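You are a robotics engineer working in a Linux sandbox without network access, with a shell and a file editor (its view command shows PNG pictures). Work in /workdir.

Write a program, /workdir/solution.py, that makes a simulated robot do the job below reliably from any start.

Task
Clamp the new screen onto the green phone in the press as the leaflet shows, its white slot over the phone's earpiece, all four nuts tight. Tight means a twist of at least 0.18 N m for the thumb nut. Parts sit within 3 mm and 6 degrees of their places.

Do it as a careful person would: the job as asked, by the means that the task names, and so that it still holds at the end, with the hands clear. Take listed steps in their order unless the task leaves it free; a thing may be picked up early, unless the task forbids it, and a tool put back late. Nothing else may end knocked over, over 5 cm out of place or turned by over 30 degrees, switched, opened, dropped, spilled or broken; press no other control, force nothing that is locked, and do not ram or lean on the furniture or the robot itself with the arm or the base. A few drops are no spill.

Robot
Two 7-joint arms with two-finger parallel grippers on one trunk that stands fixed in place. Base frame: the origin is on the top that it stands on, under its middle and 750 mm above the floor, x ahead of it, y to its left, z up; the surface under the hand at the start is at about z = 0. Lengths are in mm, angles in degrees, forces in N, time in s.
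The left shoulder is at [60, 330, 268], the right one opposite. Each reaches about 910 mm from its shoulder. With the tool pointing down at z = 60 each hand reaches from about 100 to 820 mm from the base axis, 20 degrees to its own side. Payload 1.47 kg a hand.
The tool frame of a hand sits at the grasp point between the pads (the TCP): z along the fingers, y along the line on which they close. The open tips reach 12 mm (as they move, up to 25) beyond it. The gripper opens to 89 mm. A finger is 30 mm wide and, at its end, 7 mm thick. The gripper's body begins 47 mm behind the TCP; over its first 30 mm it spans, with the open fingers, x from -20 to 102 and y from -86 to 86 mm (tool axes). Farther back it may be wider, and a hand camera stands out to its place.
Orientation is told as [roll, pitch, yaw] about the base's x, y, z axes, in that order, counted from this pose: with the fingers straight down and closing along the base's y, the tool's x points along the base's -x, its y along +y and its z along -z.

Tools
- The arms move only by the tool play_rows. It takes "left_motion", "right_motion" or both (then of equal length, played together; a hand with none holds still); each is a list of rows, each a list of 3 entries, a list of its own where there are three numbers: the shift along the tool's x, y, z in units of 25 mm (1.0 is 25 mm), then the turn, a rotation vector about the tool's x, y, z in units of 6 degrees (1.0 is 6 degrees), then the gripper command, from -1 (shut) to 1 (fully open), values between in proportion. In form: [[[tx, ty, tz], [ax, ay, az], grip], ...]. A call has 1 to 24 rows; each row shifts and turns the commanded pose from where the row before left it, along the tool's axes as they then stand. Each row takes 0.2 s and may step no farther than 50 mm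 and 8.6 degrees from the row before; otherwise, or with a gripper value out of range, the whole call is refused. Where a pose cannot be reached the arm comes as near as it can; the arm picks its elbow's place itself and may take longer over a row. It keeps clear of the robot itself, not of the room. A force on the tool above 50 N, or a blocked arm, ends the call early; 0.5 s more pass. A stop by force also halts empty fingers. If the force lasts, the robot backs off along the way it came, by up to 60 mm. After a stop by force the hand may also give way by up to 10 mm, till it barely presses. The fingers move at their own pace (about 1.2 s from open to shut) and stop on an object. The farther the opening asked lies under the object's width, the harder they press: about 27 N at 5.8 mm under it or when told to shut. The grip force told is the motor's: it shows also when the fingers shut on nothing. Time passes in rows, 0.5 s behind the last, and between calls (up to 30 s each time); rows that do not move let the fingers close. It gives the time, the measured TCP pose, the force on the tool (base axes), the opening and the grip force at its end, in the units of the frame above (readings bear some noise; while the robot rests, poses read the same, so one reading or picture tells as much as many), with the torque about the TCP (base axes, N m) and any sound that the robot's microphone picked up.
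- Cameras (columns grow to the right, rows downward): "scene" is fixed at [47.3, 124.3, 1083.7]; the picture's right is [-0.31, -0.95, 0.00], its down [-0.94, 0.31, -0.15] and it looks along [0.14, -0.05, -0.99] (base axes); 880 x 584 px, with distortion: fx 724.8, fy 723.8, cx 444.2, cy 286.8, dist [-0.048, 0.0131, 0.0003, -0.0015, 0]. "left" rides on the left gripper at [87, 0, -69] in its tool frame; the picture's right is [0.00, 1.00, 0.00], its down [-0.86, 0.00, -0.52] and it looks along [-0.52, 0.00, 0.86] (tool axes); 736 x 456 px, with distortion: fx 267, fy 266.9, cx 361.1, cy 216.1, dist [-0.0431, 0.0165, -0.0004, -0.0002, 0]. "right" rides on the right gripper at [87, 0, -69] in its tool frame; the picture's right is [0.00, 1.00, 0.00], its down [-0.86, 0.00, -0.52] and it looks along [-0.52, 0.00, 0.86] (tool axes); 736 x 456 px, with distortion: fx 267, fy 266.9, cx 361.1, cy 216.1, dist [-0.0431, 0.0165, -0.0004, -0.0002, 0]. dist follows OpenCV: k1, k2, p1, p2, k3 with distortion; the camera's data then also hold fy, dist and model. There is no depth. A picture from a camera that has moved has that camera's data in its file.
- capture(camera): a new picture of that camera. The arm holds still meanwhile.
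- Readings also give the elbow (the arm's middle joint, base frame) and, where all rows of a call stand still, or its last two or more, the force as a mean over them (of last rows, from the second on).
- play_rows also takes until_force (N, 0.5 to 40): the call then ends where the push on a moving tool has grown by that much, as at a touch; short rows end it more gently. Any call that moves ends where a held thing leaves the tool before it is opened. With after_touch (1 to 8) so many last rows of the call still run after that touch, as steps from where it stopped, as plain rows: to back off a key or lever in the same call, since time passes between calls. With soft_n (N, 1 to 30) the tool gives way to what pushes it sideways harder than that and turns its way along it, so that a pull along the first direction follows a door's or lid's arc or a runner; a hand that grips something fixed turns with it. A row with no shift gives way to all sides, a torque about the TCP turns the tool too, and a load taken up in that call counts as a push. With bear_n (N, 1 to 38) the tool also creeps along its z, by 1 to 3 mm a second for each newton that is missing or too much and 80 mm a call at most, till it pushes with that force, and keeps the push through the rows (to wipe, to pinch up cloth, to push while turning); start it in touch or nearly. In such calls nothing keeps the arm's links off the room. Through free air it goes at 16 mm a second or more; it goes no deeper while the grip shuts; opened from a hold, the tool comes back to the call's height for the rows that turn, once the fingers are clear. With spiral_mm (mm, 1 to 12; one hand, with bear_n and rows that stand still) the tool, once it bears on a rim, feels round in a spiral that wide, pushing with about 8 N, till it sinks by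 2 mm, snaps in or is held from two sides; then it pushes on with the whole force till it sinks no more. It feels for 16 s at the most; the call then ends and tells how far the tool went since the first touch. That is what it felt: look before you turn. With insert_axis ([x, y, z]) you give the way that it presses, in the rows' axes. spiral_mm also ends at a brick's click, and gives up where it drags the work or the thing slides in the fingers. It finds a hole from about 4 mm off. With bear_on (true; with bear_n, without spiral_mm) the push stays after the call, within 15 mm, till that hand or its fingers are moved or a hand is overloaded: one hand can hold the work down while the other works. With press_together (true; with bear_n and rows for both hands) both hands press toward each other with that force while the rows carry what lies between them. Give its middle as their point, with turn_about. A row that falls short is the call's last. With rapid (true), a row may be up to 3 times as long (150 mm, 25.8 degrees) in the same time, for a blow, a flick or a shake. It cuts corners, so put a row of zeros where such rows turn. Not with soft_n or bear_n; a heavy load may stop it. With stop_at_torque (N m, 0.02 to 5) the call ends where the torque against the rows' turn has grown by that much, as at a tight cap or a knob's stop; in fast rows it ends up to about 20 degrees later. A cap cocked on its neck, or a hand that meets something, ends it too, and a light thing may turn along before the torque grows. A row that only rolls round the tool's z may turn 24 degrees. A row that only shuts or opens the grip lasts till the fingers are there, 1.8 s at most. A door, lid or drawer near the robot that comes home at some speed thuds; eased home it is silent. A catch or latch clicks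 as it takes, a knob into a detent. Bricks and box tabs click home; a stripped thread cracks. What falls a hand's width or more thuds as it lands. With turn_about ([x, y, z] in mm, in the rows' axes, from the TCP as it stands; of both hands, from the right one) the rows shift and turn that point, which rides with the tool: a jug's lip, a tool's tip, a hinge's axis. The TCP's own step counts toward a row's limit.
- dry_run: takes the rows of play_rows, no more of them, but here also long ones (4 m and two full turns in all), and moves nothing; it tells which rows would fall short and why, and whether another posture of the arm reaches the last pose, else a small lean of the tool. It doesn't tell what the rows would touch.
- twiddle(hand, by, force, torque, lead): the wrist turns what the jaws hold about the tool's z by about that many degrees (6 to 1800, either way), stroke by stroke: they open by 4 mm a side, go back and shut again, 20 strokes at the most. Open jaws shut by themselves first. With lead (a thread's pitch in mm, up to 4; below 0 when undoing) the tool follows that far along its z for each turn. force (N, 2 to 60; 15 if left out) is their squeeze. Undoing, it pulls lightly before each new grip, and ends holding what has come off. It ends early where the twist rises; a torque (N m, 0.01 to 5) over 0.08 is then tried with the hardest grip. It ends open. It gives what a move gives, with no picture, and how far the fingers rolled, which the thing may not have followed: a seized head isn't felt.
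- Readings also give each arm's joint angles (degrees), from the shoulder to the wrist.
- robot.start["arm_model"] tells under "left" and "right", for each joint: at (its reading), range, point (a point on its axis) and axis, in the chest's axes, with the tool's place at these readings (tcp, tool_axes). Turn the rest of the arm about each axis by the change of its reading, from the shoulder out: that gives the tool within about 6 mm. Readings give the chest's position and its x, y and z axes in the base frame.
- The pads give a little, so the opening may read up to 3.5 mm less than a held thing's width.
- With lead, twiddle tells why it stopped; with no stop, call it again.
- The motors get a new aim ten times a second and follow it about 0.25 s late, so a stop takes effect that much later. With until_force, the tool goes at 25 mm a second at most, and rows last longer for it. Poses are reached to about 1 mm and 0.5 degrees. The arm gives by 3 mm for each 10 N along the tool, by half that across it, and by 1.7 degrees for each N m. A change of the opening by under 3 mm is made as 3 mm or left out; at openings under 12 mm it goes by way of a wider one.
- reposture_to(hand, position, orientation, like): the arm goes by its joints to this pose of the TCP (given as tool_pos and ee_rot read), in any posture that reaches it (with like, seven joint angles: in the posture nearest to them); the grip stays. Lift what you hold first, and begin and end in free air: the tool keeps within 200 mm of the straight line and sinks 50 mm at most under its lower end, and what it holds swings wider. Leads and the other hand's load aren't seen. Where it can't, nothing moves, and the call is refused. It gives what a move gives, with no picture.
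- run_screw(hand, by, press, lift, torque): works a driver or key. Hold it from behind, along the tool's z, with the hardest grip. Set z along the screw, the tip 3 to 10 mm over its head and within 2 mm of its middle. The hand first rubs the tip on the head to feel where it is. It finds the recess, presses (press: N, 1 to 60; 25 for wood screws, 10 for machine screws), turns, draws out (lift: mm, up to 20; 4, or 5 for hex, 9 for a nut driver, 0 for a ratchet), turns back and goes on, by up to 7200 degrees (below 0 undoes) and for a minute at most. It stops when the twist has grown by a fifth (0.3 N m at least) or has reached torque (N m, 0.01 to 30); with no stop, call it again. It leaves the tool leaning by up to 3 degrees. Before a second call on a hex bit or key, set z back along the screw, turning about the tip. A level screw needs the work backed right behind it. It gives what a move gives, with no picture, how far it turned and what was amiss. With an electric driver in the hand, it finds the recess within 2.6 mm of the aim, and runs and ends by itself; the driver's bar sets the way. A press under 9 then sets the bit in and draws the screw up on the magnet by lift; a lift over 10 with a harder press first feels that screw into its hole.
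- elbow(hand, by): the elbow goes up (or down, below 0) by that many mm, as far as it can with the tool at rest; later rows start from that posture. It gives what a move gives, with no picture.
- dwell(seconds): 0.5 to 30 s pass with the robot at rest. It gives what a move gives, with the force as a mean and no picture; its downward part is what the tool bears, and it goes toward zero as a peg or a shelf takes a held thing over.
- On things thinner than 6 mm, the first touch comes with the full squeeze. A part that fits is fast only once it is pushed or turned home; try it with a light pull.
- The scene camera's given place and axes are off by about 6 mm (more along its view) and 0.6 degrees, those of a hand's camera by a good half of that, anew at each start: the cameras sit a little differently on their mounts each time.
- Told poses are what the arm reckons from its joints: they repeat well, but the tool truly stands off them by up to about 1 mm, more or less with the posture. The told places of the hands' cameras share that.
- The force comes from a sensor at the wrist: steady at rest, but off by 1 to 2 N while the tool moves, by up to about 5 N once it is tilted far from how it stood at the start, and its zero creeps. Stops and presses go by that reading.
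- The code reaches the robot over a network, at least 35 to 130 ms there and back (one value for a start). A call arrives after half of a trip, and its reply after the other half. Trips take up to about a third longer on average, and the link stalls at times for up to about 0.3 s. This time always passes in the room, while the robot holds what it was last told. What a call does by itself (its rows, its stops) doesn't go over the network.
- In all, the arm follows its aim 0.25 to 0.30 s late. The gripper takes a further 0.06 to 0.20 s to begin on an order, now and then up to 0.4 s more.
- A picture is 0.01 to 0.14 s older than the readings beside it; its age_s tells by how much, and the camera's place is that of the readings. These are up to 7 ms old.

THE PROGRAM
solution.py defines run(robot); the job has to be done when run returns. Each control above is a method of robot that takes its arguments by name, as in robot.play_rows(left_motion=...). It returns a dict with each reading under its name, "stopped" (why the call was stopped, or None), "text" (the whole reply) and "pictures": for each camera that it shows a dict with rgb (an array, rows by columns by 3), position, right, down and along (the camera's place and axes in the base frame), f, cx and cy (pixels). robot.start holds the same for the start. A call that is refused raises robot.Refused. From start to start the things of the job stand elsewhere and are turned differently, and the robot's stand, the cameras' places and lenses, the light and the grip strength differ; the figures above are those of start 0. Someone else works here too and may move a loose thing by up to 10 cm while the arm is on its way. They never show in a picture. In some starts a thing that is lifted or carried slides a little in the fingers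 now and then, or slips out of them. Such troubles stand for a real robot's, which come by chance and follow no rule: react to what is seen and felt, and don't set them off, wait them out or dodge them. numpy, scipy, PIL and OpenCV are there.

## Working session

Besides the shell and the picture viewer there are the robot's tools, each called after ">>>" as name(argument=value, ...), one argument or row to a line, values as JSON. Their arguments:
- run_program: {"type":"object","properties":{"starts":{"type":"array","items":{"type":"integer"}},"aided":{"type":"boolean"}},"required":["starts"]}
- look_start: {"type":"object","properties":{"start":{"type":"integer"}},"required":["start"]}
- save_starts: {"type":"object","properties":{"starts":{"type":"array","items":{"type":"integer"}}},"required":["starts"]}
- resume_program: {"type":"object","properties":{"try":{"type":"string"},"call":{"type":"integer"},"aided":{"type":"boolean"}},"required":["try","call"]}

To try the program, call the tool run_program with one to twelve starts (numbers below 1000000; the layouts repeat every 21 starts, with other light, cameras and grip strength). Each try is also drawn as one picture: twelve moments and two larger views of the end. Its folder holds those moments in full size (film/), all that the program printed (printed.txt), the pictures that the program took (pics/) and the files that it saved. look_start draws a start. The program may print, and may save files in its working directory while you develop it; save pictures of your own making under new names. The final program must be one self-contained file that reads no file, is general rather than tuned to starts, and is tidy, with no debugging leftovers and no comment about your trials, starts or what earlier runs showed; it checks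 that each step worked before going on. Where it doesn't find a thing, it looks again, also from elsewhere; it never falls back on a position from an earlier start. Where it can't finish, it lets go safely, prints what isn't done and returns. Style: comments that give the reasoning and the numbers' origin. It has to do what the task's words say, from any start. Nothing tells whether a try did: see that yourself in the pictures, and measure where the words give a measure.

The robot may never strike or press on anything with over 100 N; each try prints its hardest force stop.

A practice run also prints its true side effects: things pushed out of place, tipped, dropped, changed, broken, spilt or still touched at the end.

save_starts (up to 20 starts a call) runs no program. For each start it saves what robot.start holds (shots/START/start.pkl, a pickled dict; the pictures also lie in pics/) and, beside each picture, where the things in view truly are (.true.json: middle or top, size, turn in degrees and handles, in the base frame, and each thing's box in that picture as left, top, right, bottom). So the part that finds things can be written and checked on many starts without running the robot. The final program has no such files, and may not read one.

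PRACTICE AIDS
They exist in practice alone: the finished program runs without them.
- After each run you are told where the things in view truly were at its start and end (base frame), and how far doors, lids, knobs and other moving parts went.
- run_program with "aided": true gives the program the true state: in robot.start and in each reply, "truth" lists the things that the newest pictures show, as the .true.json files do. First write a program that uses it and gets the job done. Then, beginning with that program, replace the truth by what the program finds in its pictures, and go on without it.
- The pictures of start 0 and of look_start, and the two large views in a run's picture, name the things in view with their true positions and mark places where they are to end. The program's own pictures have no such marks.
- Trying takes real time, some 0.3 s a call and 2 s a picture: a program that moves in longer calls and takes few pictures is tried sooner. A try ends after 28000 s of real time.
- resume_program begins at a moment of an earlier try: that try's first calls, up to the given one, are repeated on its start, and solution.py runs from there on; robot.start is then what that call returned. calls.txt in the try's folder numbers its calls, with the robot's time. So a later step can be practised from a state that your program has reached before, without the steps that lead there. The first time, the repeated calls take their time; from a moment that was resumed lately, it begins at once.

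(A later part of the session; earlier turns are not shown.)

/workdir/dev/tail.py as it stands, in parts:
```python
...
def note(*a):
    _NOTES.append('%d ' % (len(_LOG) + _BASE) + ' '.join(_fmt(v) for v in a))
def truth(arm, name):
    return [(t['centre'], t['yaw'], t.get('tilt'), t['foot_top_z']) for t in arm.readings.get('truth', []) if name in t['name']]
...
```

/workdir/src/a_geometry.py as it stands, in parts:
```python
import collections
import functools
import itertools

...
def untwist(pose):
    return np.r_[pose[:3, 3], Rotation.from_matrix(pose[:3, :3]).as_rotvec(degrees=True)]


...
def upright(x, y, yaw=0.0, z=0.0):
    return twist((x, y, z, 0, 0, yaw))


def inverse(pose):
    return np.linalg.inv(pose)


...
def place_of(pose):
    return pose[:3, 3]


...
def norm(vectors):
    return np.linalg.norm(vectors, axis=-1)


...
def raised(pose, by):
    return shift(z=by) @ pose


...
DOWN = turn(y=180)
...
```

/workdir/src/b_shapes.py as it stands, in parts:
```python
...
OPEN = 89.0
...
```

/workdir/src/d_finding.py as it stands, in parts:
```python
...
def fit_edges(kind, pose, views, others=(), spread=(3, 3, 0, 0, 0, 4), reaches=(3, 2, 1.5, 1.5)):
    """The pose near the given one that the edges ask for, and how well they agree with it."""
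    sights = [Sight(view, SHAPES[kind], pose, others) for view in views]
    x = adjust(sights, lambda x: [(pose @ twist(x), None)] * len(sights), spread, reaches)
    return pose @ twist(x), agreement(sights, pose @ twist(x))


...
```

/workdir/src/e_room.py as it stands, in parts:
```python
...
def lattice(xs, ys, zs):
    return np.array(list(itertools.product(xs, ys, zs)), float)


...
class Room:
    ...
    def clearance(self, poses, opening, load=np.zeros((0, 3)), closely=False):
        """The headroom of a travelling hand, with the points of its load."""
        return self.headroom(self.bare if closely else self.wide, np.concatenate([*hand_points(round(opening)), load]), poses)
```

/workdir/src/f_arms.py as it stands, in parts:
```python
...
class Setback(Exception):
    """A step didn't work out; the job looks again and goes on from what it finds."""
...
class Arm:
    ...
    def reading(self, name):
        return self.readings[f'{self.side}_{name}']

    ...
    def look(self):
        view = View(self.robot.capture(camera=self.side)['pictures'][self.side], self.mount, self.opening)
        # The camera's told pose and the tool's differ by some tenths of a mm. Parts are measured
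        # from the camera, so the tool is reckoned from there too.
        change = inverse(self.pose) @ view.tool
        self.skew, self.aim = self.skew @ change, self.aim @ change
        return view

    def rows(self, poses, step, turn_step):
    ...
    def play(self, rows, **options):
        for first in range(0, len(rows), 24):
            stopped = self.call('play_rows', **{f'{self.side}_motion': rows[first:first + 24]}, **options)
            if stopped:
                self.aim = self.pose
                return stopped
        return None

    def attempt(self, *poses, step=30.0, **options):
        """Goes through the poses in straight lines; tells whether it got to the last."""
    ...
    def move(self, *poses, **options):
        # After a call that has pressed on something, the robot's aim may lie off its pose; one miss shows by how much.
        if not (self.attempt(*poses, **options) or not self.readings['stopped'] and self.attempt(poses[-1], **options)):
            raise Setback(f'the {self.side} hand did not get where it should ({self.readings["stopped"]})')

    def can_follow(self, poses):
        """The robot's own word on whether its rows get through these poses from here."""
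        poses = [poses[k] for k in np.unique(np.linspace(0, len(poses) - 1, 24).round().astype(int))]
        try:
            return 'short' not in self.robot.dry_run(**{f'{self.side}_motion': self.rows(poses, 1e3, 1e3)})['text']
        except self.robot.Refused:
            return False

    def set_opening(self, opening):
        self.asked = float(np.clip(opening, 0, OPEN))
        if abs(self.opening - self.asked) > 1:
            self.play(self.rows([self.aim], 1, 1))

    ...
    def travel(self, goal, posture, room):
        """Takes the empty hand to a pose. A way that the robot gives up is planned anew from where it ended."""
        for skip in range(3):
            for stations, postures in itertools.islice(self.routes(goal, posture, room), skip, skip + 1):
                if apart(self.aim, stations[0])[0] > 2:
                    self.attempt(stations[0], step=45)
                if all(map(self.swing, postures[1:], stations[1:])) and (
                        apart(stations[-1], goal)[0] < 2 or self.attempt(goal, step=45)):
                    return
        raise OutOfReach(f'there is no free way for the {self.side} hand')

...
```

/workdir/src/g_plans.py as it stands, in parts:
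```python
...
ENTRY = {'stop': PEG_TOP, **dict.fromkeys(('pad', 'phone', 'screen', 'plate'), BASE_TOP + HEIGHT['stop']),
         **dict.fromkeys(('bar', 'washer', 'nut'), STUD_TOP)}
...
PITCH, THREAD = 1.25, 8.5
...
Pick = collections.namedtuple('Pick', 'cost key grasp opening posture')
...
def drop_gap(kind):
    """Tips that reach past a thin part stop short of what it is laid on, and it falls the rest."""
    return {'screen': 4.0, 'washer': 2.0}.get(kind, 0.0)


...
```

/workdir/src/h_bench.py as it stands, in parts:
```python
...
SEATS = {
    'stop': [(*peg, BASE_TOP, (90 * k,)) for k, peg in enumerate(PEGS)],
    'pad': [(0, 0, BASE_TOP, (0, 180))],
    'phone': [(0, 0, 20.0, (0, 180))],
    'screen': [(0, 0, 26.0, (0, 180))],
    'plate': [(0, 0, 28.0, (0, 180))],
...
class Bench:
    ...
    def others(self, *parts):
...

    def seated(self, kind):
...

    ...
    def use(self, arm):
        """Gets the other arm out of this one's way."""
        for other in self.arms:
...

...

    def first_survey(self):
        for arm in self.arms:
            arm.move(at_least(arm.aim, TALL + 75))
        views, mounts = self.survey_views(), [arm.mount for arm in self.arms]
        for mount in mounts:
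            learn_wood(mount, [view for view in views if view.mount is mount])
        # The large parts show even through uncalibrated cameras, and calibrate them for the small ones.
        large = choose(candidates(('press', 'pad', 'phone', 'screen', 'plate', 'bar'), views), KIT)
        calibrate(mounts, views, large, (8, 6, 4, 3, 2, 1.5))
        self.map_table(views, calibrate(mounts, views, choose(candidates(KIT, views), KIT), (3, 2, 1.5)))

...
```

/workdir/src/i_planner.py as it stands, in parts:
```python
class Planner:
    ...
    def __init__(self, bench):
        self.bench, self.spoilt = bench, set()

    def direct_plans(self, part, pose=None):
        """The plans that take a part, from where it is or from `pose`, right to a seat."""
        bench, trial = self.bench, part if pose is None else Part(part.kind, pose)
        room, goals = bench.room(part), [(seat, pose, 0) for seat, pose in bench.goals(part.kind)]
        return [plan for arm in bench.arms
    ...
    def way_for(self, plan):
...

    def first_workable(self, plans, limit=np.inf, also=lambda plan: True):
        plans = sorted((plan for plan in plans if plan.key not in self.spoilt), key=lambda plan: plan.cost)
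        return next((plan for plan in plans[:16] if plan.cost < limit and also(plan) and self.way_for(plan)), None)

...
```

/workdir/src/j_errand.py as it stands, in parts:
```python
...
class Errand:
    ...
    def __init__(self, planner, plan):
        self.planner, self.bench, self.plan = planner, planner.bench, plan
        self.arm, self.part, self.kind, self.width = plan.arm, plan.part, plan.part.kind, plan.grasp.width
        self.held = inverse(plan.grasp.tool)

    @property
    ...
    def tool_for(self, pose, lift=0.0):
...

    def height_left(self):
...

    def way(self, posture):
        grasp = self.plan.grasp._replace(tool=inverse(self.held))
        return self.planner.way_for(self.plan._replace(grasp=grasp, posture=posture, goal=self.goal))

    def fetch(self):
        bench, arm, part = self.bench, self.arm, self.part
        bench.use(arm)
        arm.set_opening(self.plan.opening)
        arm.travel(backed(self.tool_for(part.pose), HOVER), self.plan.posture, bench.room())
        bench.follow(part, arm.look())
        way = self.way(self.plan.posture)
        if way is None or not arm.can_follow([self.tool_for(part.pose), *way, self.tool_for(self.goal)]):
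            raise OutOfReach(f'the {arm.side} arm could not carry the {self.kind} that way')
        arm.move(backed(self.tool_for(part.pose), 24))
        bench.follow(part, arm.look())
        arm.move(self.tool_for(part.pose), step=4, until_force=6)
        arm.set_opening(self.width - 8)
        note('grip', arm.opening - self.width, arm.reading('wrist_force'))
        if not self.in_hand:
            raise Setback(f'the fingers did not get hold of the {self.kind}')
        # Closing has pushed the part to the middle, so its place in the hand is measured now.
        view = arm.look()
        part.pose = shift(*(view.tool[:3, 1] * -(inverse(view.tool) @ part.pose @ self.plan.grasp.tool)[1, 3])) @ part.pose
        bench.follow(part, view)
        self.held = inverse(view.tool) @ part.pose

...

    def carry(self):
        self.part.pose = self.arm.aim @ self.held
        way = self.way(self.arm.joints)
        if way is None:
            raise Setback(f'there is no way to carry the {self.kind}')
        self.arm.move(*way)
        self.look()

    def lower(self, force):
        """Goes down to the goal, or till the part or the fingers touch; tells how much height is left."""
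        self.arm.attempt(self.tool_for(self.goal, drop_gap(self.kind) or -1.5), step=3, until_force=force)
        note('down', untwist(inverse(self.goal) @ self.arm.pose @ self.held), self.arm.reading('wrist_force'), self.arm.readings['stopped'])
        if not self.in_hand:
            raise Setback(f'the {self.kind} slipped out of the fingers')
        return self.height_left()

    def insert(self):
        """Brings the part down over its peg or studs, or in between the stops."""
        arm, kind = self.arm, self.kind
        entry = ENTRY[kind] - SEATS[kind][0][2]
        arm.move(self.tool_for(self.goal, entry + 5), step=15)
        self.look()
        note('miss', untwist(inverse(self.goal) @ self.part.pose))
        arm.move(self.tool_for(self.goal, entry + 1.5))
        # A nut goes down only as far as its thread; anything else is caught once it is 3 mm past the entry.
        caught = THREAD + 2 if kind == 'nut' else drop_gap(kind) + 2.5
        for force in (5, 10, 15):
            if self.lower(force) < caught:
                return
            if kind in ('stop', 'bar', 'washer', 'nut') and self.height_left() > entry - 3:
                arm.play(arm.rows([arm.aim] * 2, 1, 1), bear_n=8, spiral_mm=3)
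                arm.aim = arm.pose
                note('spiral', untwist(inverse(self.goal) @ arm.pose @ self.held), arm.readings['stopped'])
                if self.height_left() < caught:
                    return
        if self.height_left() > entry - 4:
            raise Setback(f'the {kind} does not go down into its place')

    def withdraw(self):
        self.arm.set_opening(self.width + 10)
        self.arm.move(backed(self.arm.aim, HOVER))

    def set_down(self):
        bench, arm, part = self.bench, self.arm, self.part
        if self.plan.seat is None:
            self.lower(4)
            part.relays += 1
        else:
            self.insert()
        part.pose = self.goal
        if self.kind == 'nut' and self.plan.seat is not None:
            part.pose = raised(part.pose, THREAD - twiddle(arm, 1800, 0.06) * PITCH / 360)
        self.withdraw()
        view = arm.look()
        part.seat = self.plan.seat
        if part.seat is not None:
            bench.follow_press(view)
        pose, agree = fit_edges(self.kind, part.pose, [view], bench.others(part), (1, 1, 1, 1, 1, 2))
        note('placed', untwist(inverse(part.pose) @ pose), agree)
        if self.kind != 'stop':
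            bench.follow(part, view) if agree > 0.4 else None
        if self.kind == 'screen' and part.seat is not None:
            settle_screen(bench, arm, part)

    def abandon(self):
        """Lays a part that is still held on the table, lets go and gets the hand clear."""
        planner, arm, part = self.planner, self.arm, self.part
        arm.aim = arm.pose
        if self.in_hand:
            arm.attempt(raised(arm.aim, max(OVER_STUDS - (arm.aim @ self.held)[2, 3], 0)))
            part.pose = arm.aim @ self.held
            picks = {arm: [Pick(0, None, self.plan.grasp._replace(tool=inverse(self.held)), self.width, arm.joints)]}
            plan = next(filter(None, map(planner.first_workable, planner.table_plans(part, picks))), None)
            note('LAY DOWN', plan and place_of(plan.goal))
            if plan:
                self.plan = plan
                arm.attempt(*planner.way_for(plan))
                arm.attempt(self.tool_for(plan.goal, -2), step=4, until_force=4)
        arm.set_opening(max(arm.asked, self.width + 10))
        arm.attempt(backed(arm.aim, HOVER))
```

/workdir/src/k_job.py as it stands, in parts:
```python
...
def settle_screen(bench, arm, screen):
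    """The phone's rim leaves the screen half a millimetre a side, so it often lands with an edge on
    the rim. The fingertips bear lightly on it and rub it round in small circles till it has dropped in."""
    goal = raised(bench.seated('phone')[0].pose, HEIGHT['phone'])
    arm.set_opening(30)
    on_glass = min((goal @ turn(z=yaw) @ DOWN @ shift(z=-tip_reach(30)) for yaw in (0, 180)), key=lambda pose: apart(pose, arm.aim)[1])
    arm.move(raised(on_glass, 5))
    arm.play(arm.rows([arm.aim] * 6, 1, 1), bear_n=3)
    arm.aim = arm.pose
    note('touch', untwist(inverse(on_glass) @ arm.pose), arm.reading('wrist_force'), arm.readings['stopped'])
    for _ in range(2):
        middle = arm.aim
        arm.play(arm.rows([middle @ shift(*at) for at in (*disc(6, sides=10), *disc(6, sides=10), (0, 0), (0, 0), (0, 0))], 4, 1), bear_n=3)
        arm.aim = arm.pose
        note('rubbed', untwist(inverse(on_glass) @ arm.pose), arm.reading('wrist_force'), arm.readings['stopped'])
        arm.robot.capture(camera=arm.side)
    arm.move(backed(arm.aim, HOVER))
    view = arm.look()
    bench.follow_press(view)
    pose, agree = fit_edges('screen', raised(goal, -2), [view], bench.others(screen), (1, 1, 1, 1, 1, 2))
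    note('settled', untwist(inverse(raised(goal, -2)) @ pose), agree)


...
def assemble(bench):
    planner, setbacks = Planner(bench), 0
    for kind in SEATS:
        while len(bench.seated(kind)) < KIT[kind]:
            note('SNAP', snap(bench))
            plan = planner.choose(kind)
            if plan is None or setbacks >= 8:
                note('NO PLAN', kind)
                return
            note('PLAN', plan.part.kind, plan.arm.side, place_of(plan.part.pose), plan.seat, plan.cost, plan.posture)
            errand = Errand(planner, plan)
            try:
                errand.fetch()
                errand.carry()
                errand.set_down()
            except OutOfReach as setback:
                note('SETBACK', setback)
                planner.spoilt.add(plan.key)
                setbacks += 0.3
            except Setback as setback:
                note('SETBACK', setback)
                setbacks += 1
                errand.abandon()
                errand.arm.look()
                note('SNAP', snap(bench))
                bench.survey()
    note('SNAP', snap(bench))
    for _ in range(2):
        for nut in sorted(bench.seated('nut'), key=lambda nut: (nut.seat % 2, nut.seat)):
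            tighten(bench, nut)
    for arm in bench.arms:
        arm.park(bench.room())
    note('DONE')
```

View /tmp/v.png

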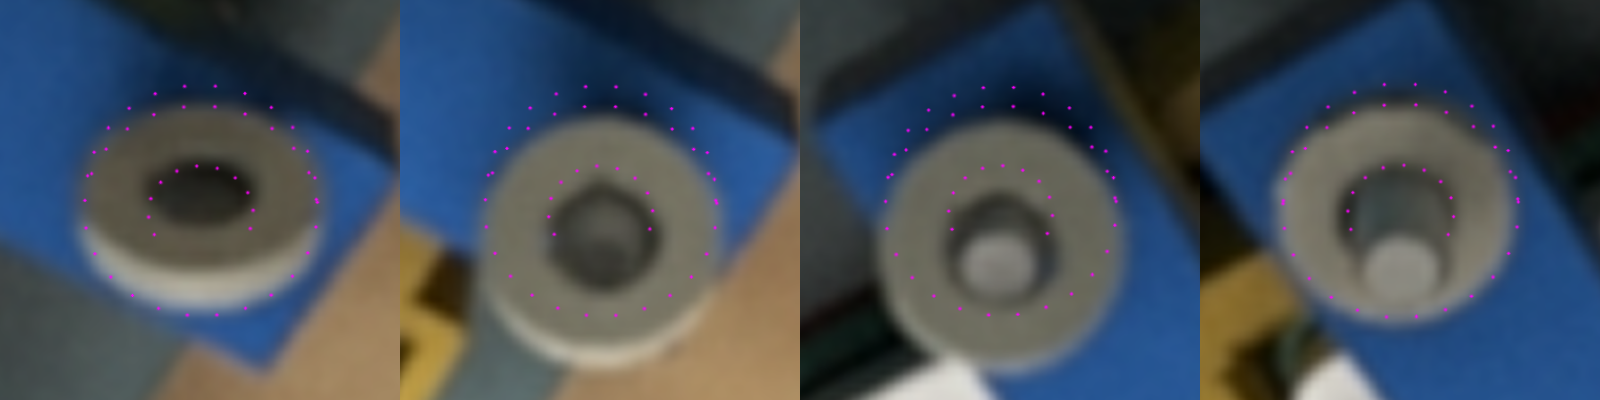

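```bash
cd /workdir; python3 - <<'E'
p='src/j_errand.py';s=open(p).read()
a=s.index('    def way(self, posture):');b=s.index('    def fetch(')
s=s[:a]+s[b:]
s=s.replace('''        way = self.way(self.plan.posture)
        if way is None or not arm.can_follow([self.tool_for(part.pose), *way, self.tool_for(self.goal)]):
''','''        self.way = self.planner.way_for(self.plan)
        if self.way is None or not arm.can_follow([self.tool_for(part.pose), *self.way, self.tool_for(self.goal)]):
''')
s=s.replace("        self.held = inverse(plan.grasp.tool)\n","        self.held, self.way = inverse(plan.grasp.tool), None\n")
a=s.index('    def carry(');b=s.index('    def withdraw(')
s=s[:a]+'''    def carry(self):
        self.arm.move(*self.way)
        self.look()

    def lower(self, height, force, step):
        """Goes down to that height over the goal, or till something touches; tells how much height is left.

        A stop takes a quarter of a second to act, and adds 4 N for each mm of the rows' length.
        """
        self.arm.attempt(self.tool_for(self.goal, height), step=step, until_force=force)
        note('down', untwist(inverse(self.goal) @ self.arm.pose @ self.held), self.arm.reading('wrist_force'), self.arm.readings['stopped'])
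        if not self.in_hand:
            raise Setback(f'the {self.kind} slipped out of the fingers')
        return self.height_left()

    def feel_round(self, force, width):
        self.arm.play(self.arm.rows([self.arm.aim] * 2, 1, 1), bear_n=force, spiral_mm=width)
        self.arm.aim = self.arm.pose
        note('spiral', untwist(inverse(self.goal) @ self.arm.pose @ self.held), self.arm.readings['stopped'])

    def insert(self):
        """Brings the part down over its peg or studs, or in between the stops."""
        arm, kind = self.arm, self.kind
        entry, gap = ENTRY[kind] - SEATS[kind][0][2], drop_gap(kind)
        arm.move(self.tool_for(self.goal, entry + 5), step=15)
        self.look()
        note('miss', untwist(inverse(self.goal) @ self.part.pose))
        arm.move(self.tool_for(self.goal, entry + 1.5))
        if kind in ('pad', 'phone', 'screen', 'plate'):
            # The stops' chamfers lead these in; once past them, a part may drop the rest.
            for force in (5, 10, 15):
                if self.lower(gap or -1.5, force, 3) < gap + 2.5:
                    return
            if self.height_left() < entry - 4:
                return
        else:
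            # The pegs and studs end in a narrow tip of 2 mm, and a part often lands on the step under it.
            # Pushed hard there, a washer or a nut would tilt in the fingers and jam.
            home = THREAD + 0.7 if kind == 'nut' else gap + 1.5
            for force, width in ((3, 2), (4, 3), (6, 4)):
                if self.height_left() > entry - 3.5 and self.lower(entry - 5, 2, 0.7) > max(entry - 3.5, home):
                    self.feel_round(force + 3 * (kind in ('stop', 'bar')), width)
                if self.height_left() < home or self.lower(gap or -1.5, 2 * force - 2, 1.5) < home:
                    return
        raise Setback(f'the {kind} does not go down into its place')

'''+s[b:]
s=s.replace("            self.lower(4)\n","            self.lower(drop_gap(self.kind) or -1.5, 4, 3)\n")
s=s.replace("            self.insert()\n","            self.insert()\n        note('TRUTH', truth(arm, part.kind))\n") if 0 else s
s=s.replace("pose, agree = fit_edges(self.kind, part.pose, [view], bench.others(part), (1, 1, 1, 1, 1, 2))","pose, agree = fit_edges(self.kind, part.pose, [view], bench.others(part), (1, 1, 1, 1, 1, 2))")
open(p,'w').write(s)

p='src/i_planner.py';s=open(p).read()
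s=s.replace('''        self.bench, self.spoilt = bench, set()
''','''        self.bench, self.spoilt = bench, set()

    def handicap(self, key):
        """Where one of an arm's plans has proved out of reach, its others at that spot are suspect too."""
        return np.inf if key in self.spoilt else 1.5 * sum(other[:2] == key[:2] for other in self.spoilt)
''')
s=s.replace('''        plans = sorted((plan for plan in plans if plan.key not in self.spoilt), key=lambda plan: plan.cost)
''','''        plans = sorted((plan._replace(cost=plan.cost + self.handicap(plan.key)) for plan in plans), key=lambda plan: plan.cost)
''')
open(p,'w').write(s)
p='src/j_errand.py';s=open(p).read()
s=s.replace("Pick(0, None, self","Pick(0, (), self")
open(p,'w').write(s)

p='src/f_arms.py';s=open(p).read()
s=s.replace('''        for skip in range(3):
''','''        for skip in (0, 1, 3, 5):
''')
open(p,'w').write(s)

p='src/h_bench.py';s=open(p).read()
s=s.replace('''    def first_survey(self):''','''    def look_around(self, point, height=150):
        """Views of a place from three sides, by the arm that gets nearest to being straight over it."""
        room, offers = self.room(), []
        shifts = lattice((-60, 0, 60, 120), (-120, -60, 0, 60, 120), (0, 70, 190))
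        for arm in self.arms:
            stations = []
            for side in (0, 120, 240):
                tools = np.array([upright(point[0] + x, point[1] + y, side + yaw, height + z) @ DOWN
                                  for x, y, z in shifts for yaw in (-30, 30)])
                tools = tools[room.clearance(tools, OPEN) > 30]
                postures, strains = arm.links.postures(tools, arm.strangers)
                costs = 2 * strains + norm(tools[:, :3, 3] - (*point[:2], height)) / 25
                stations.append((costs.min(), tools[costs.argmin()], postures[costs.argmin()]))
            offers.append((sum(cost for cost, _, _ in stations) + 2 * arm.parked, arm, stations))
        _, arm, stations = min(offers, key=lambda offer: offer[0])
        self.use(arm)
        arm.set_opening(OPEN)
        views = []
        for _, tool, posture in sorted(stations, key=lambda station: station[2][6]):
            with contextlib.suppress(OutOfReach):
                arm.travel(tool, posture, room)
                views.append(arm.look())
        return views

    def first_survey(self):''')
open(p,'w').write(s)
p='src/a_geometry.py';s=open(p).read()
s=s.replace('import collections\n','import collections\nimport contextlib\n');open(p,'w').write(s)

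p='src/k_job.py';s=open(p).read()
s=s.replace("[view], bench.others(screen), (1, 1, 1, 1, 1, 2))","[view], bench.others(screen, *bench.seated('phone')), (1, 1, 1, 1, 1, 2))")
s=s.replace("    note('settled', untwist(inverse(raised(goal, -2)) @ pose), agree)","    note('settled', untwist(inverse(raised(goal, -2)) @ pose), agree, truth(arm, 'new screen'))")
s=s.replace("arm.readings['stopped'])\n    for _ in range(2):\n        middle","arm.readings['stopped'], truth(arm, 'new screen'))\n    for _ in range(2):\n        middle")
s=s.replace('''                errand.abandon()
                errand.arm.look()
''','''                last = place_of(errand.arm.pose if errand.arm.asked < errand.width else plan.part.pose)
                note('RESCUE at', last, truth(errand.arm, plan.part.kind))
                errand.abandon()
                bench.look_around(last)
                note('RESCUE seen', truth(bench.arms[bench.arms[0].parked], plan.part.kind))
''')
s=s.replace("setbacks >= 8","setbacks >= 6")
open(p,'w').write(s)
E
dev/build.sh dev; cd dev; OMP_NUM_THREADS=1 python3 t11.py
```

```text
1979 solution.py
21:lrr*rr*llllllllllll*l t15
22:rl*l*llllll R:bar[68 204]r c4.9 L30 q7 lllllll*l*l t15
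2:rr*l R:stop[154 287]r c4.7 L30 q6 lllllllllrlllrl t15
3:rl*l*lllll*l*lllrlllr*l t16
4:*l*l*l*l R:pad[375 156]r c5.8 L15 q1 lllll*lllllllll t16
5:lll R:stop[174 437]l c4.2 L30 q1 ll D:phone[103 526]l c6.8 L0 q-61 lll*lllllll*l*l t15
6:rl*l*ll R:phone[275 272]r c5.0 L0 TIGHT q1 rrlllllllllrr t14
7:lr*l*llllll R:bar[149 338]l c9.7 L30 q48 llllllll*l t15
8:rrl R:stop[169 346]l c4.1 L30 q24 lllll R:bar[123 433]l c4.1 L30 q-23 l R:bar[84 212]r c4.6 L30 q7 lllrrrrrl t14
9:rrl R:stop[168 293]r c4.7 L15 q5 rr*lllllllrrrrr*l t14
10:l R:stop[179 268]l c4.2 L30 q-53 l R:stop[160 307]r c5.4 L45 q14 l*lllllllllrlllr*l t15
11:rrlll*rrlllllllllrr t13
33:lll* D:stop[184 -10]r c6.2 L0 q-1 l*llllllll D:washer[242 -297]l c5.6 L0 q3 lll* D:nut[328 -248]l c5.8 L0 q4  t89
13:rrl* D:stop[284 500]l c5.2 L0 q-2 rllll*rrrrlllrr t41
14:rl*l R:stop[130 228]l c4.2 L30 q-52 ll R:phone[283 486]l c9.2 L15 TIGHT q1 lllrlllllllll t15
15:rl*l*r R:pad[469 69]r c4.2 L0 TIGHT q-0 rllllrrrlllllr t13
16:rrl*ll*llllllllllll*l t15
17:r*r*r R:stop[42 227]l c5.4 L30 q57 ll*llllrrrrrrrrr t16
18:*r*r*l R:stop[201 329]r c8.8 L30 TIGHT q4 llllll*lllr*llrl R:nut[43 74]r c4.9 L45 q-6 l t21
19:lrl*lllllllllrrr*r*r*l t14
20:rr*r R:stop[147 342]r c4.4 L30 q6 rr R:phone[159 458]l c4.6 L30 q-44 llllllllllll*l t13
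```

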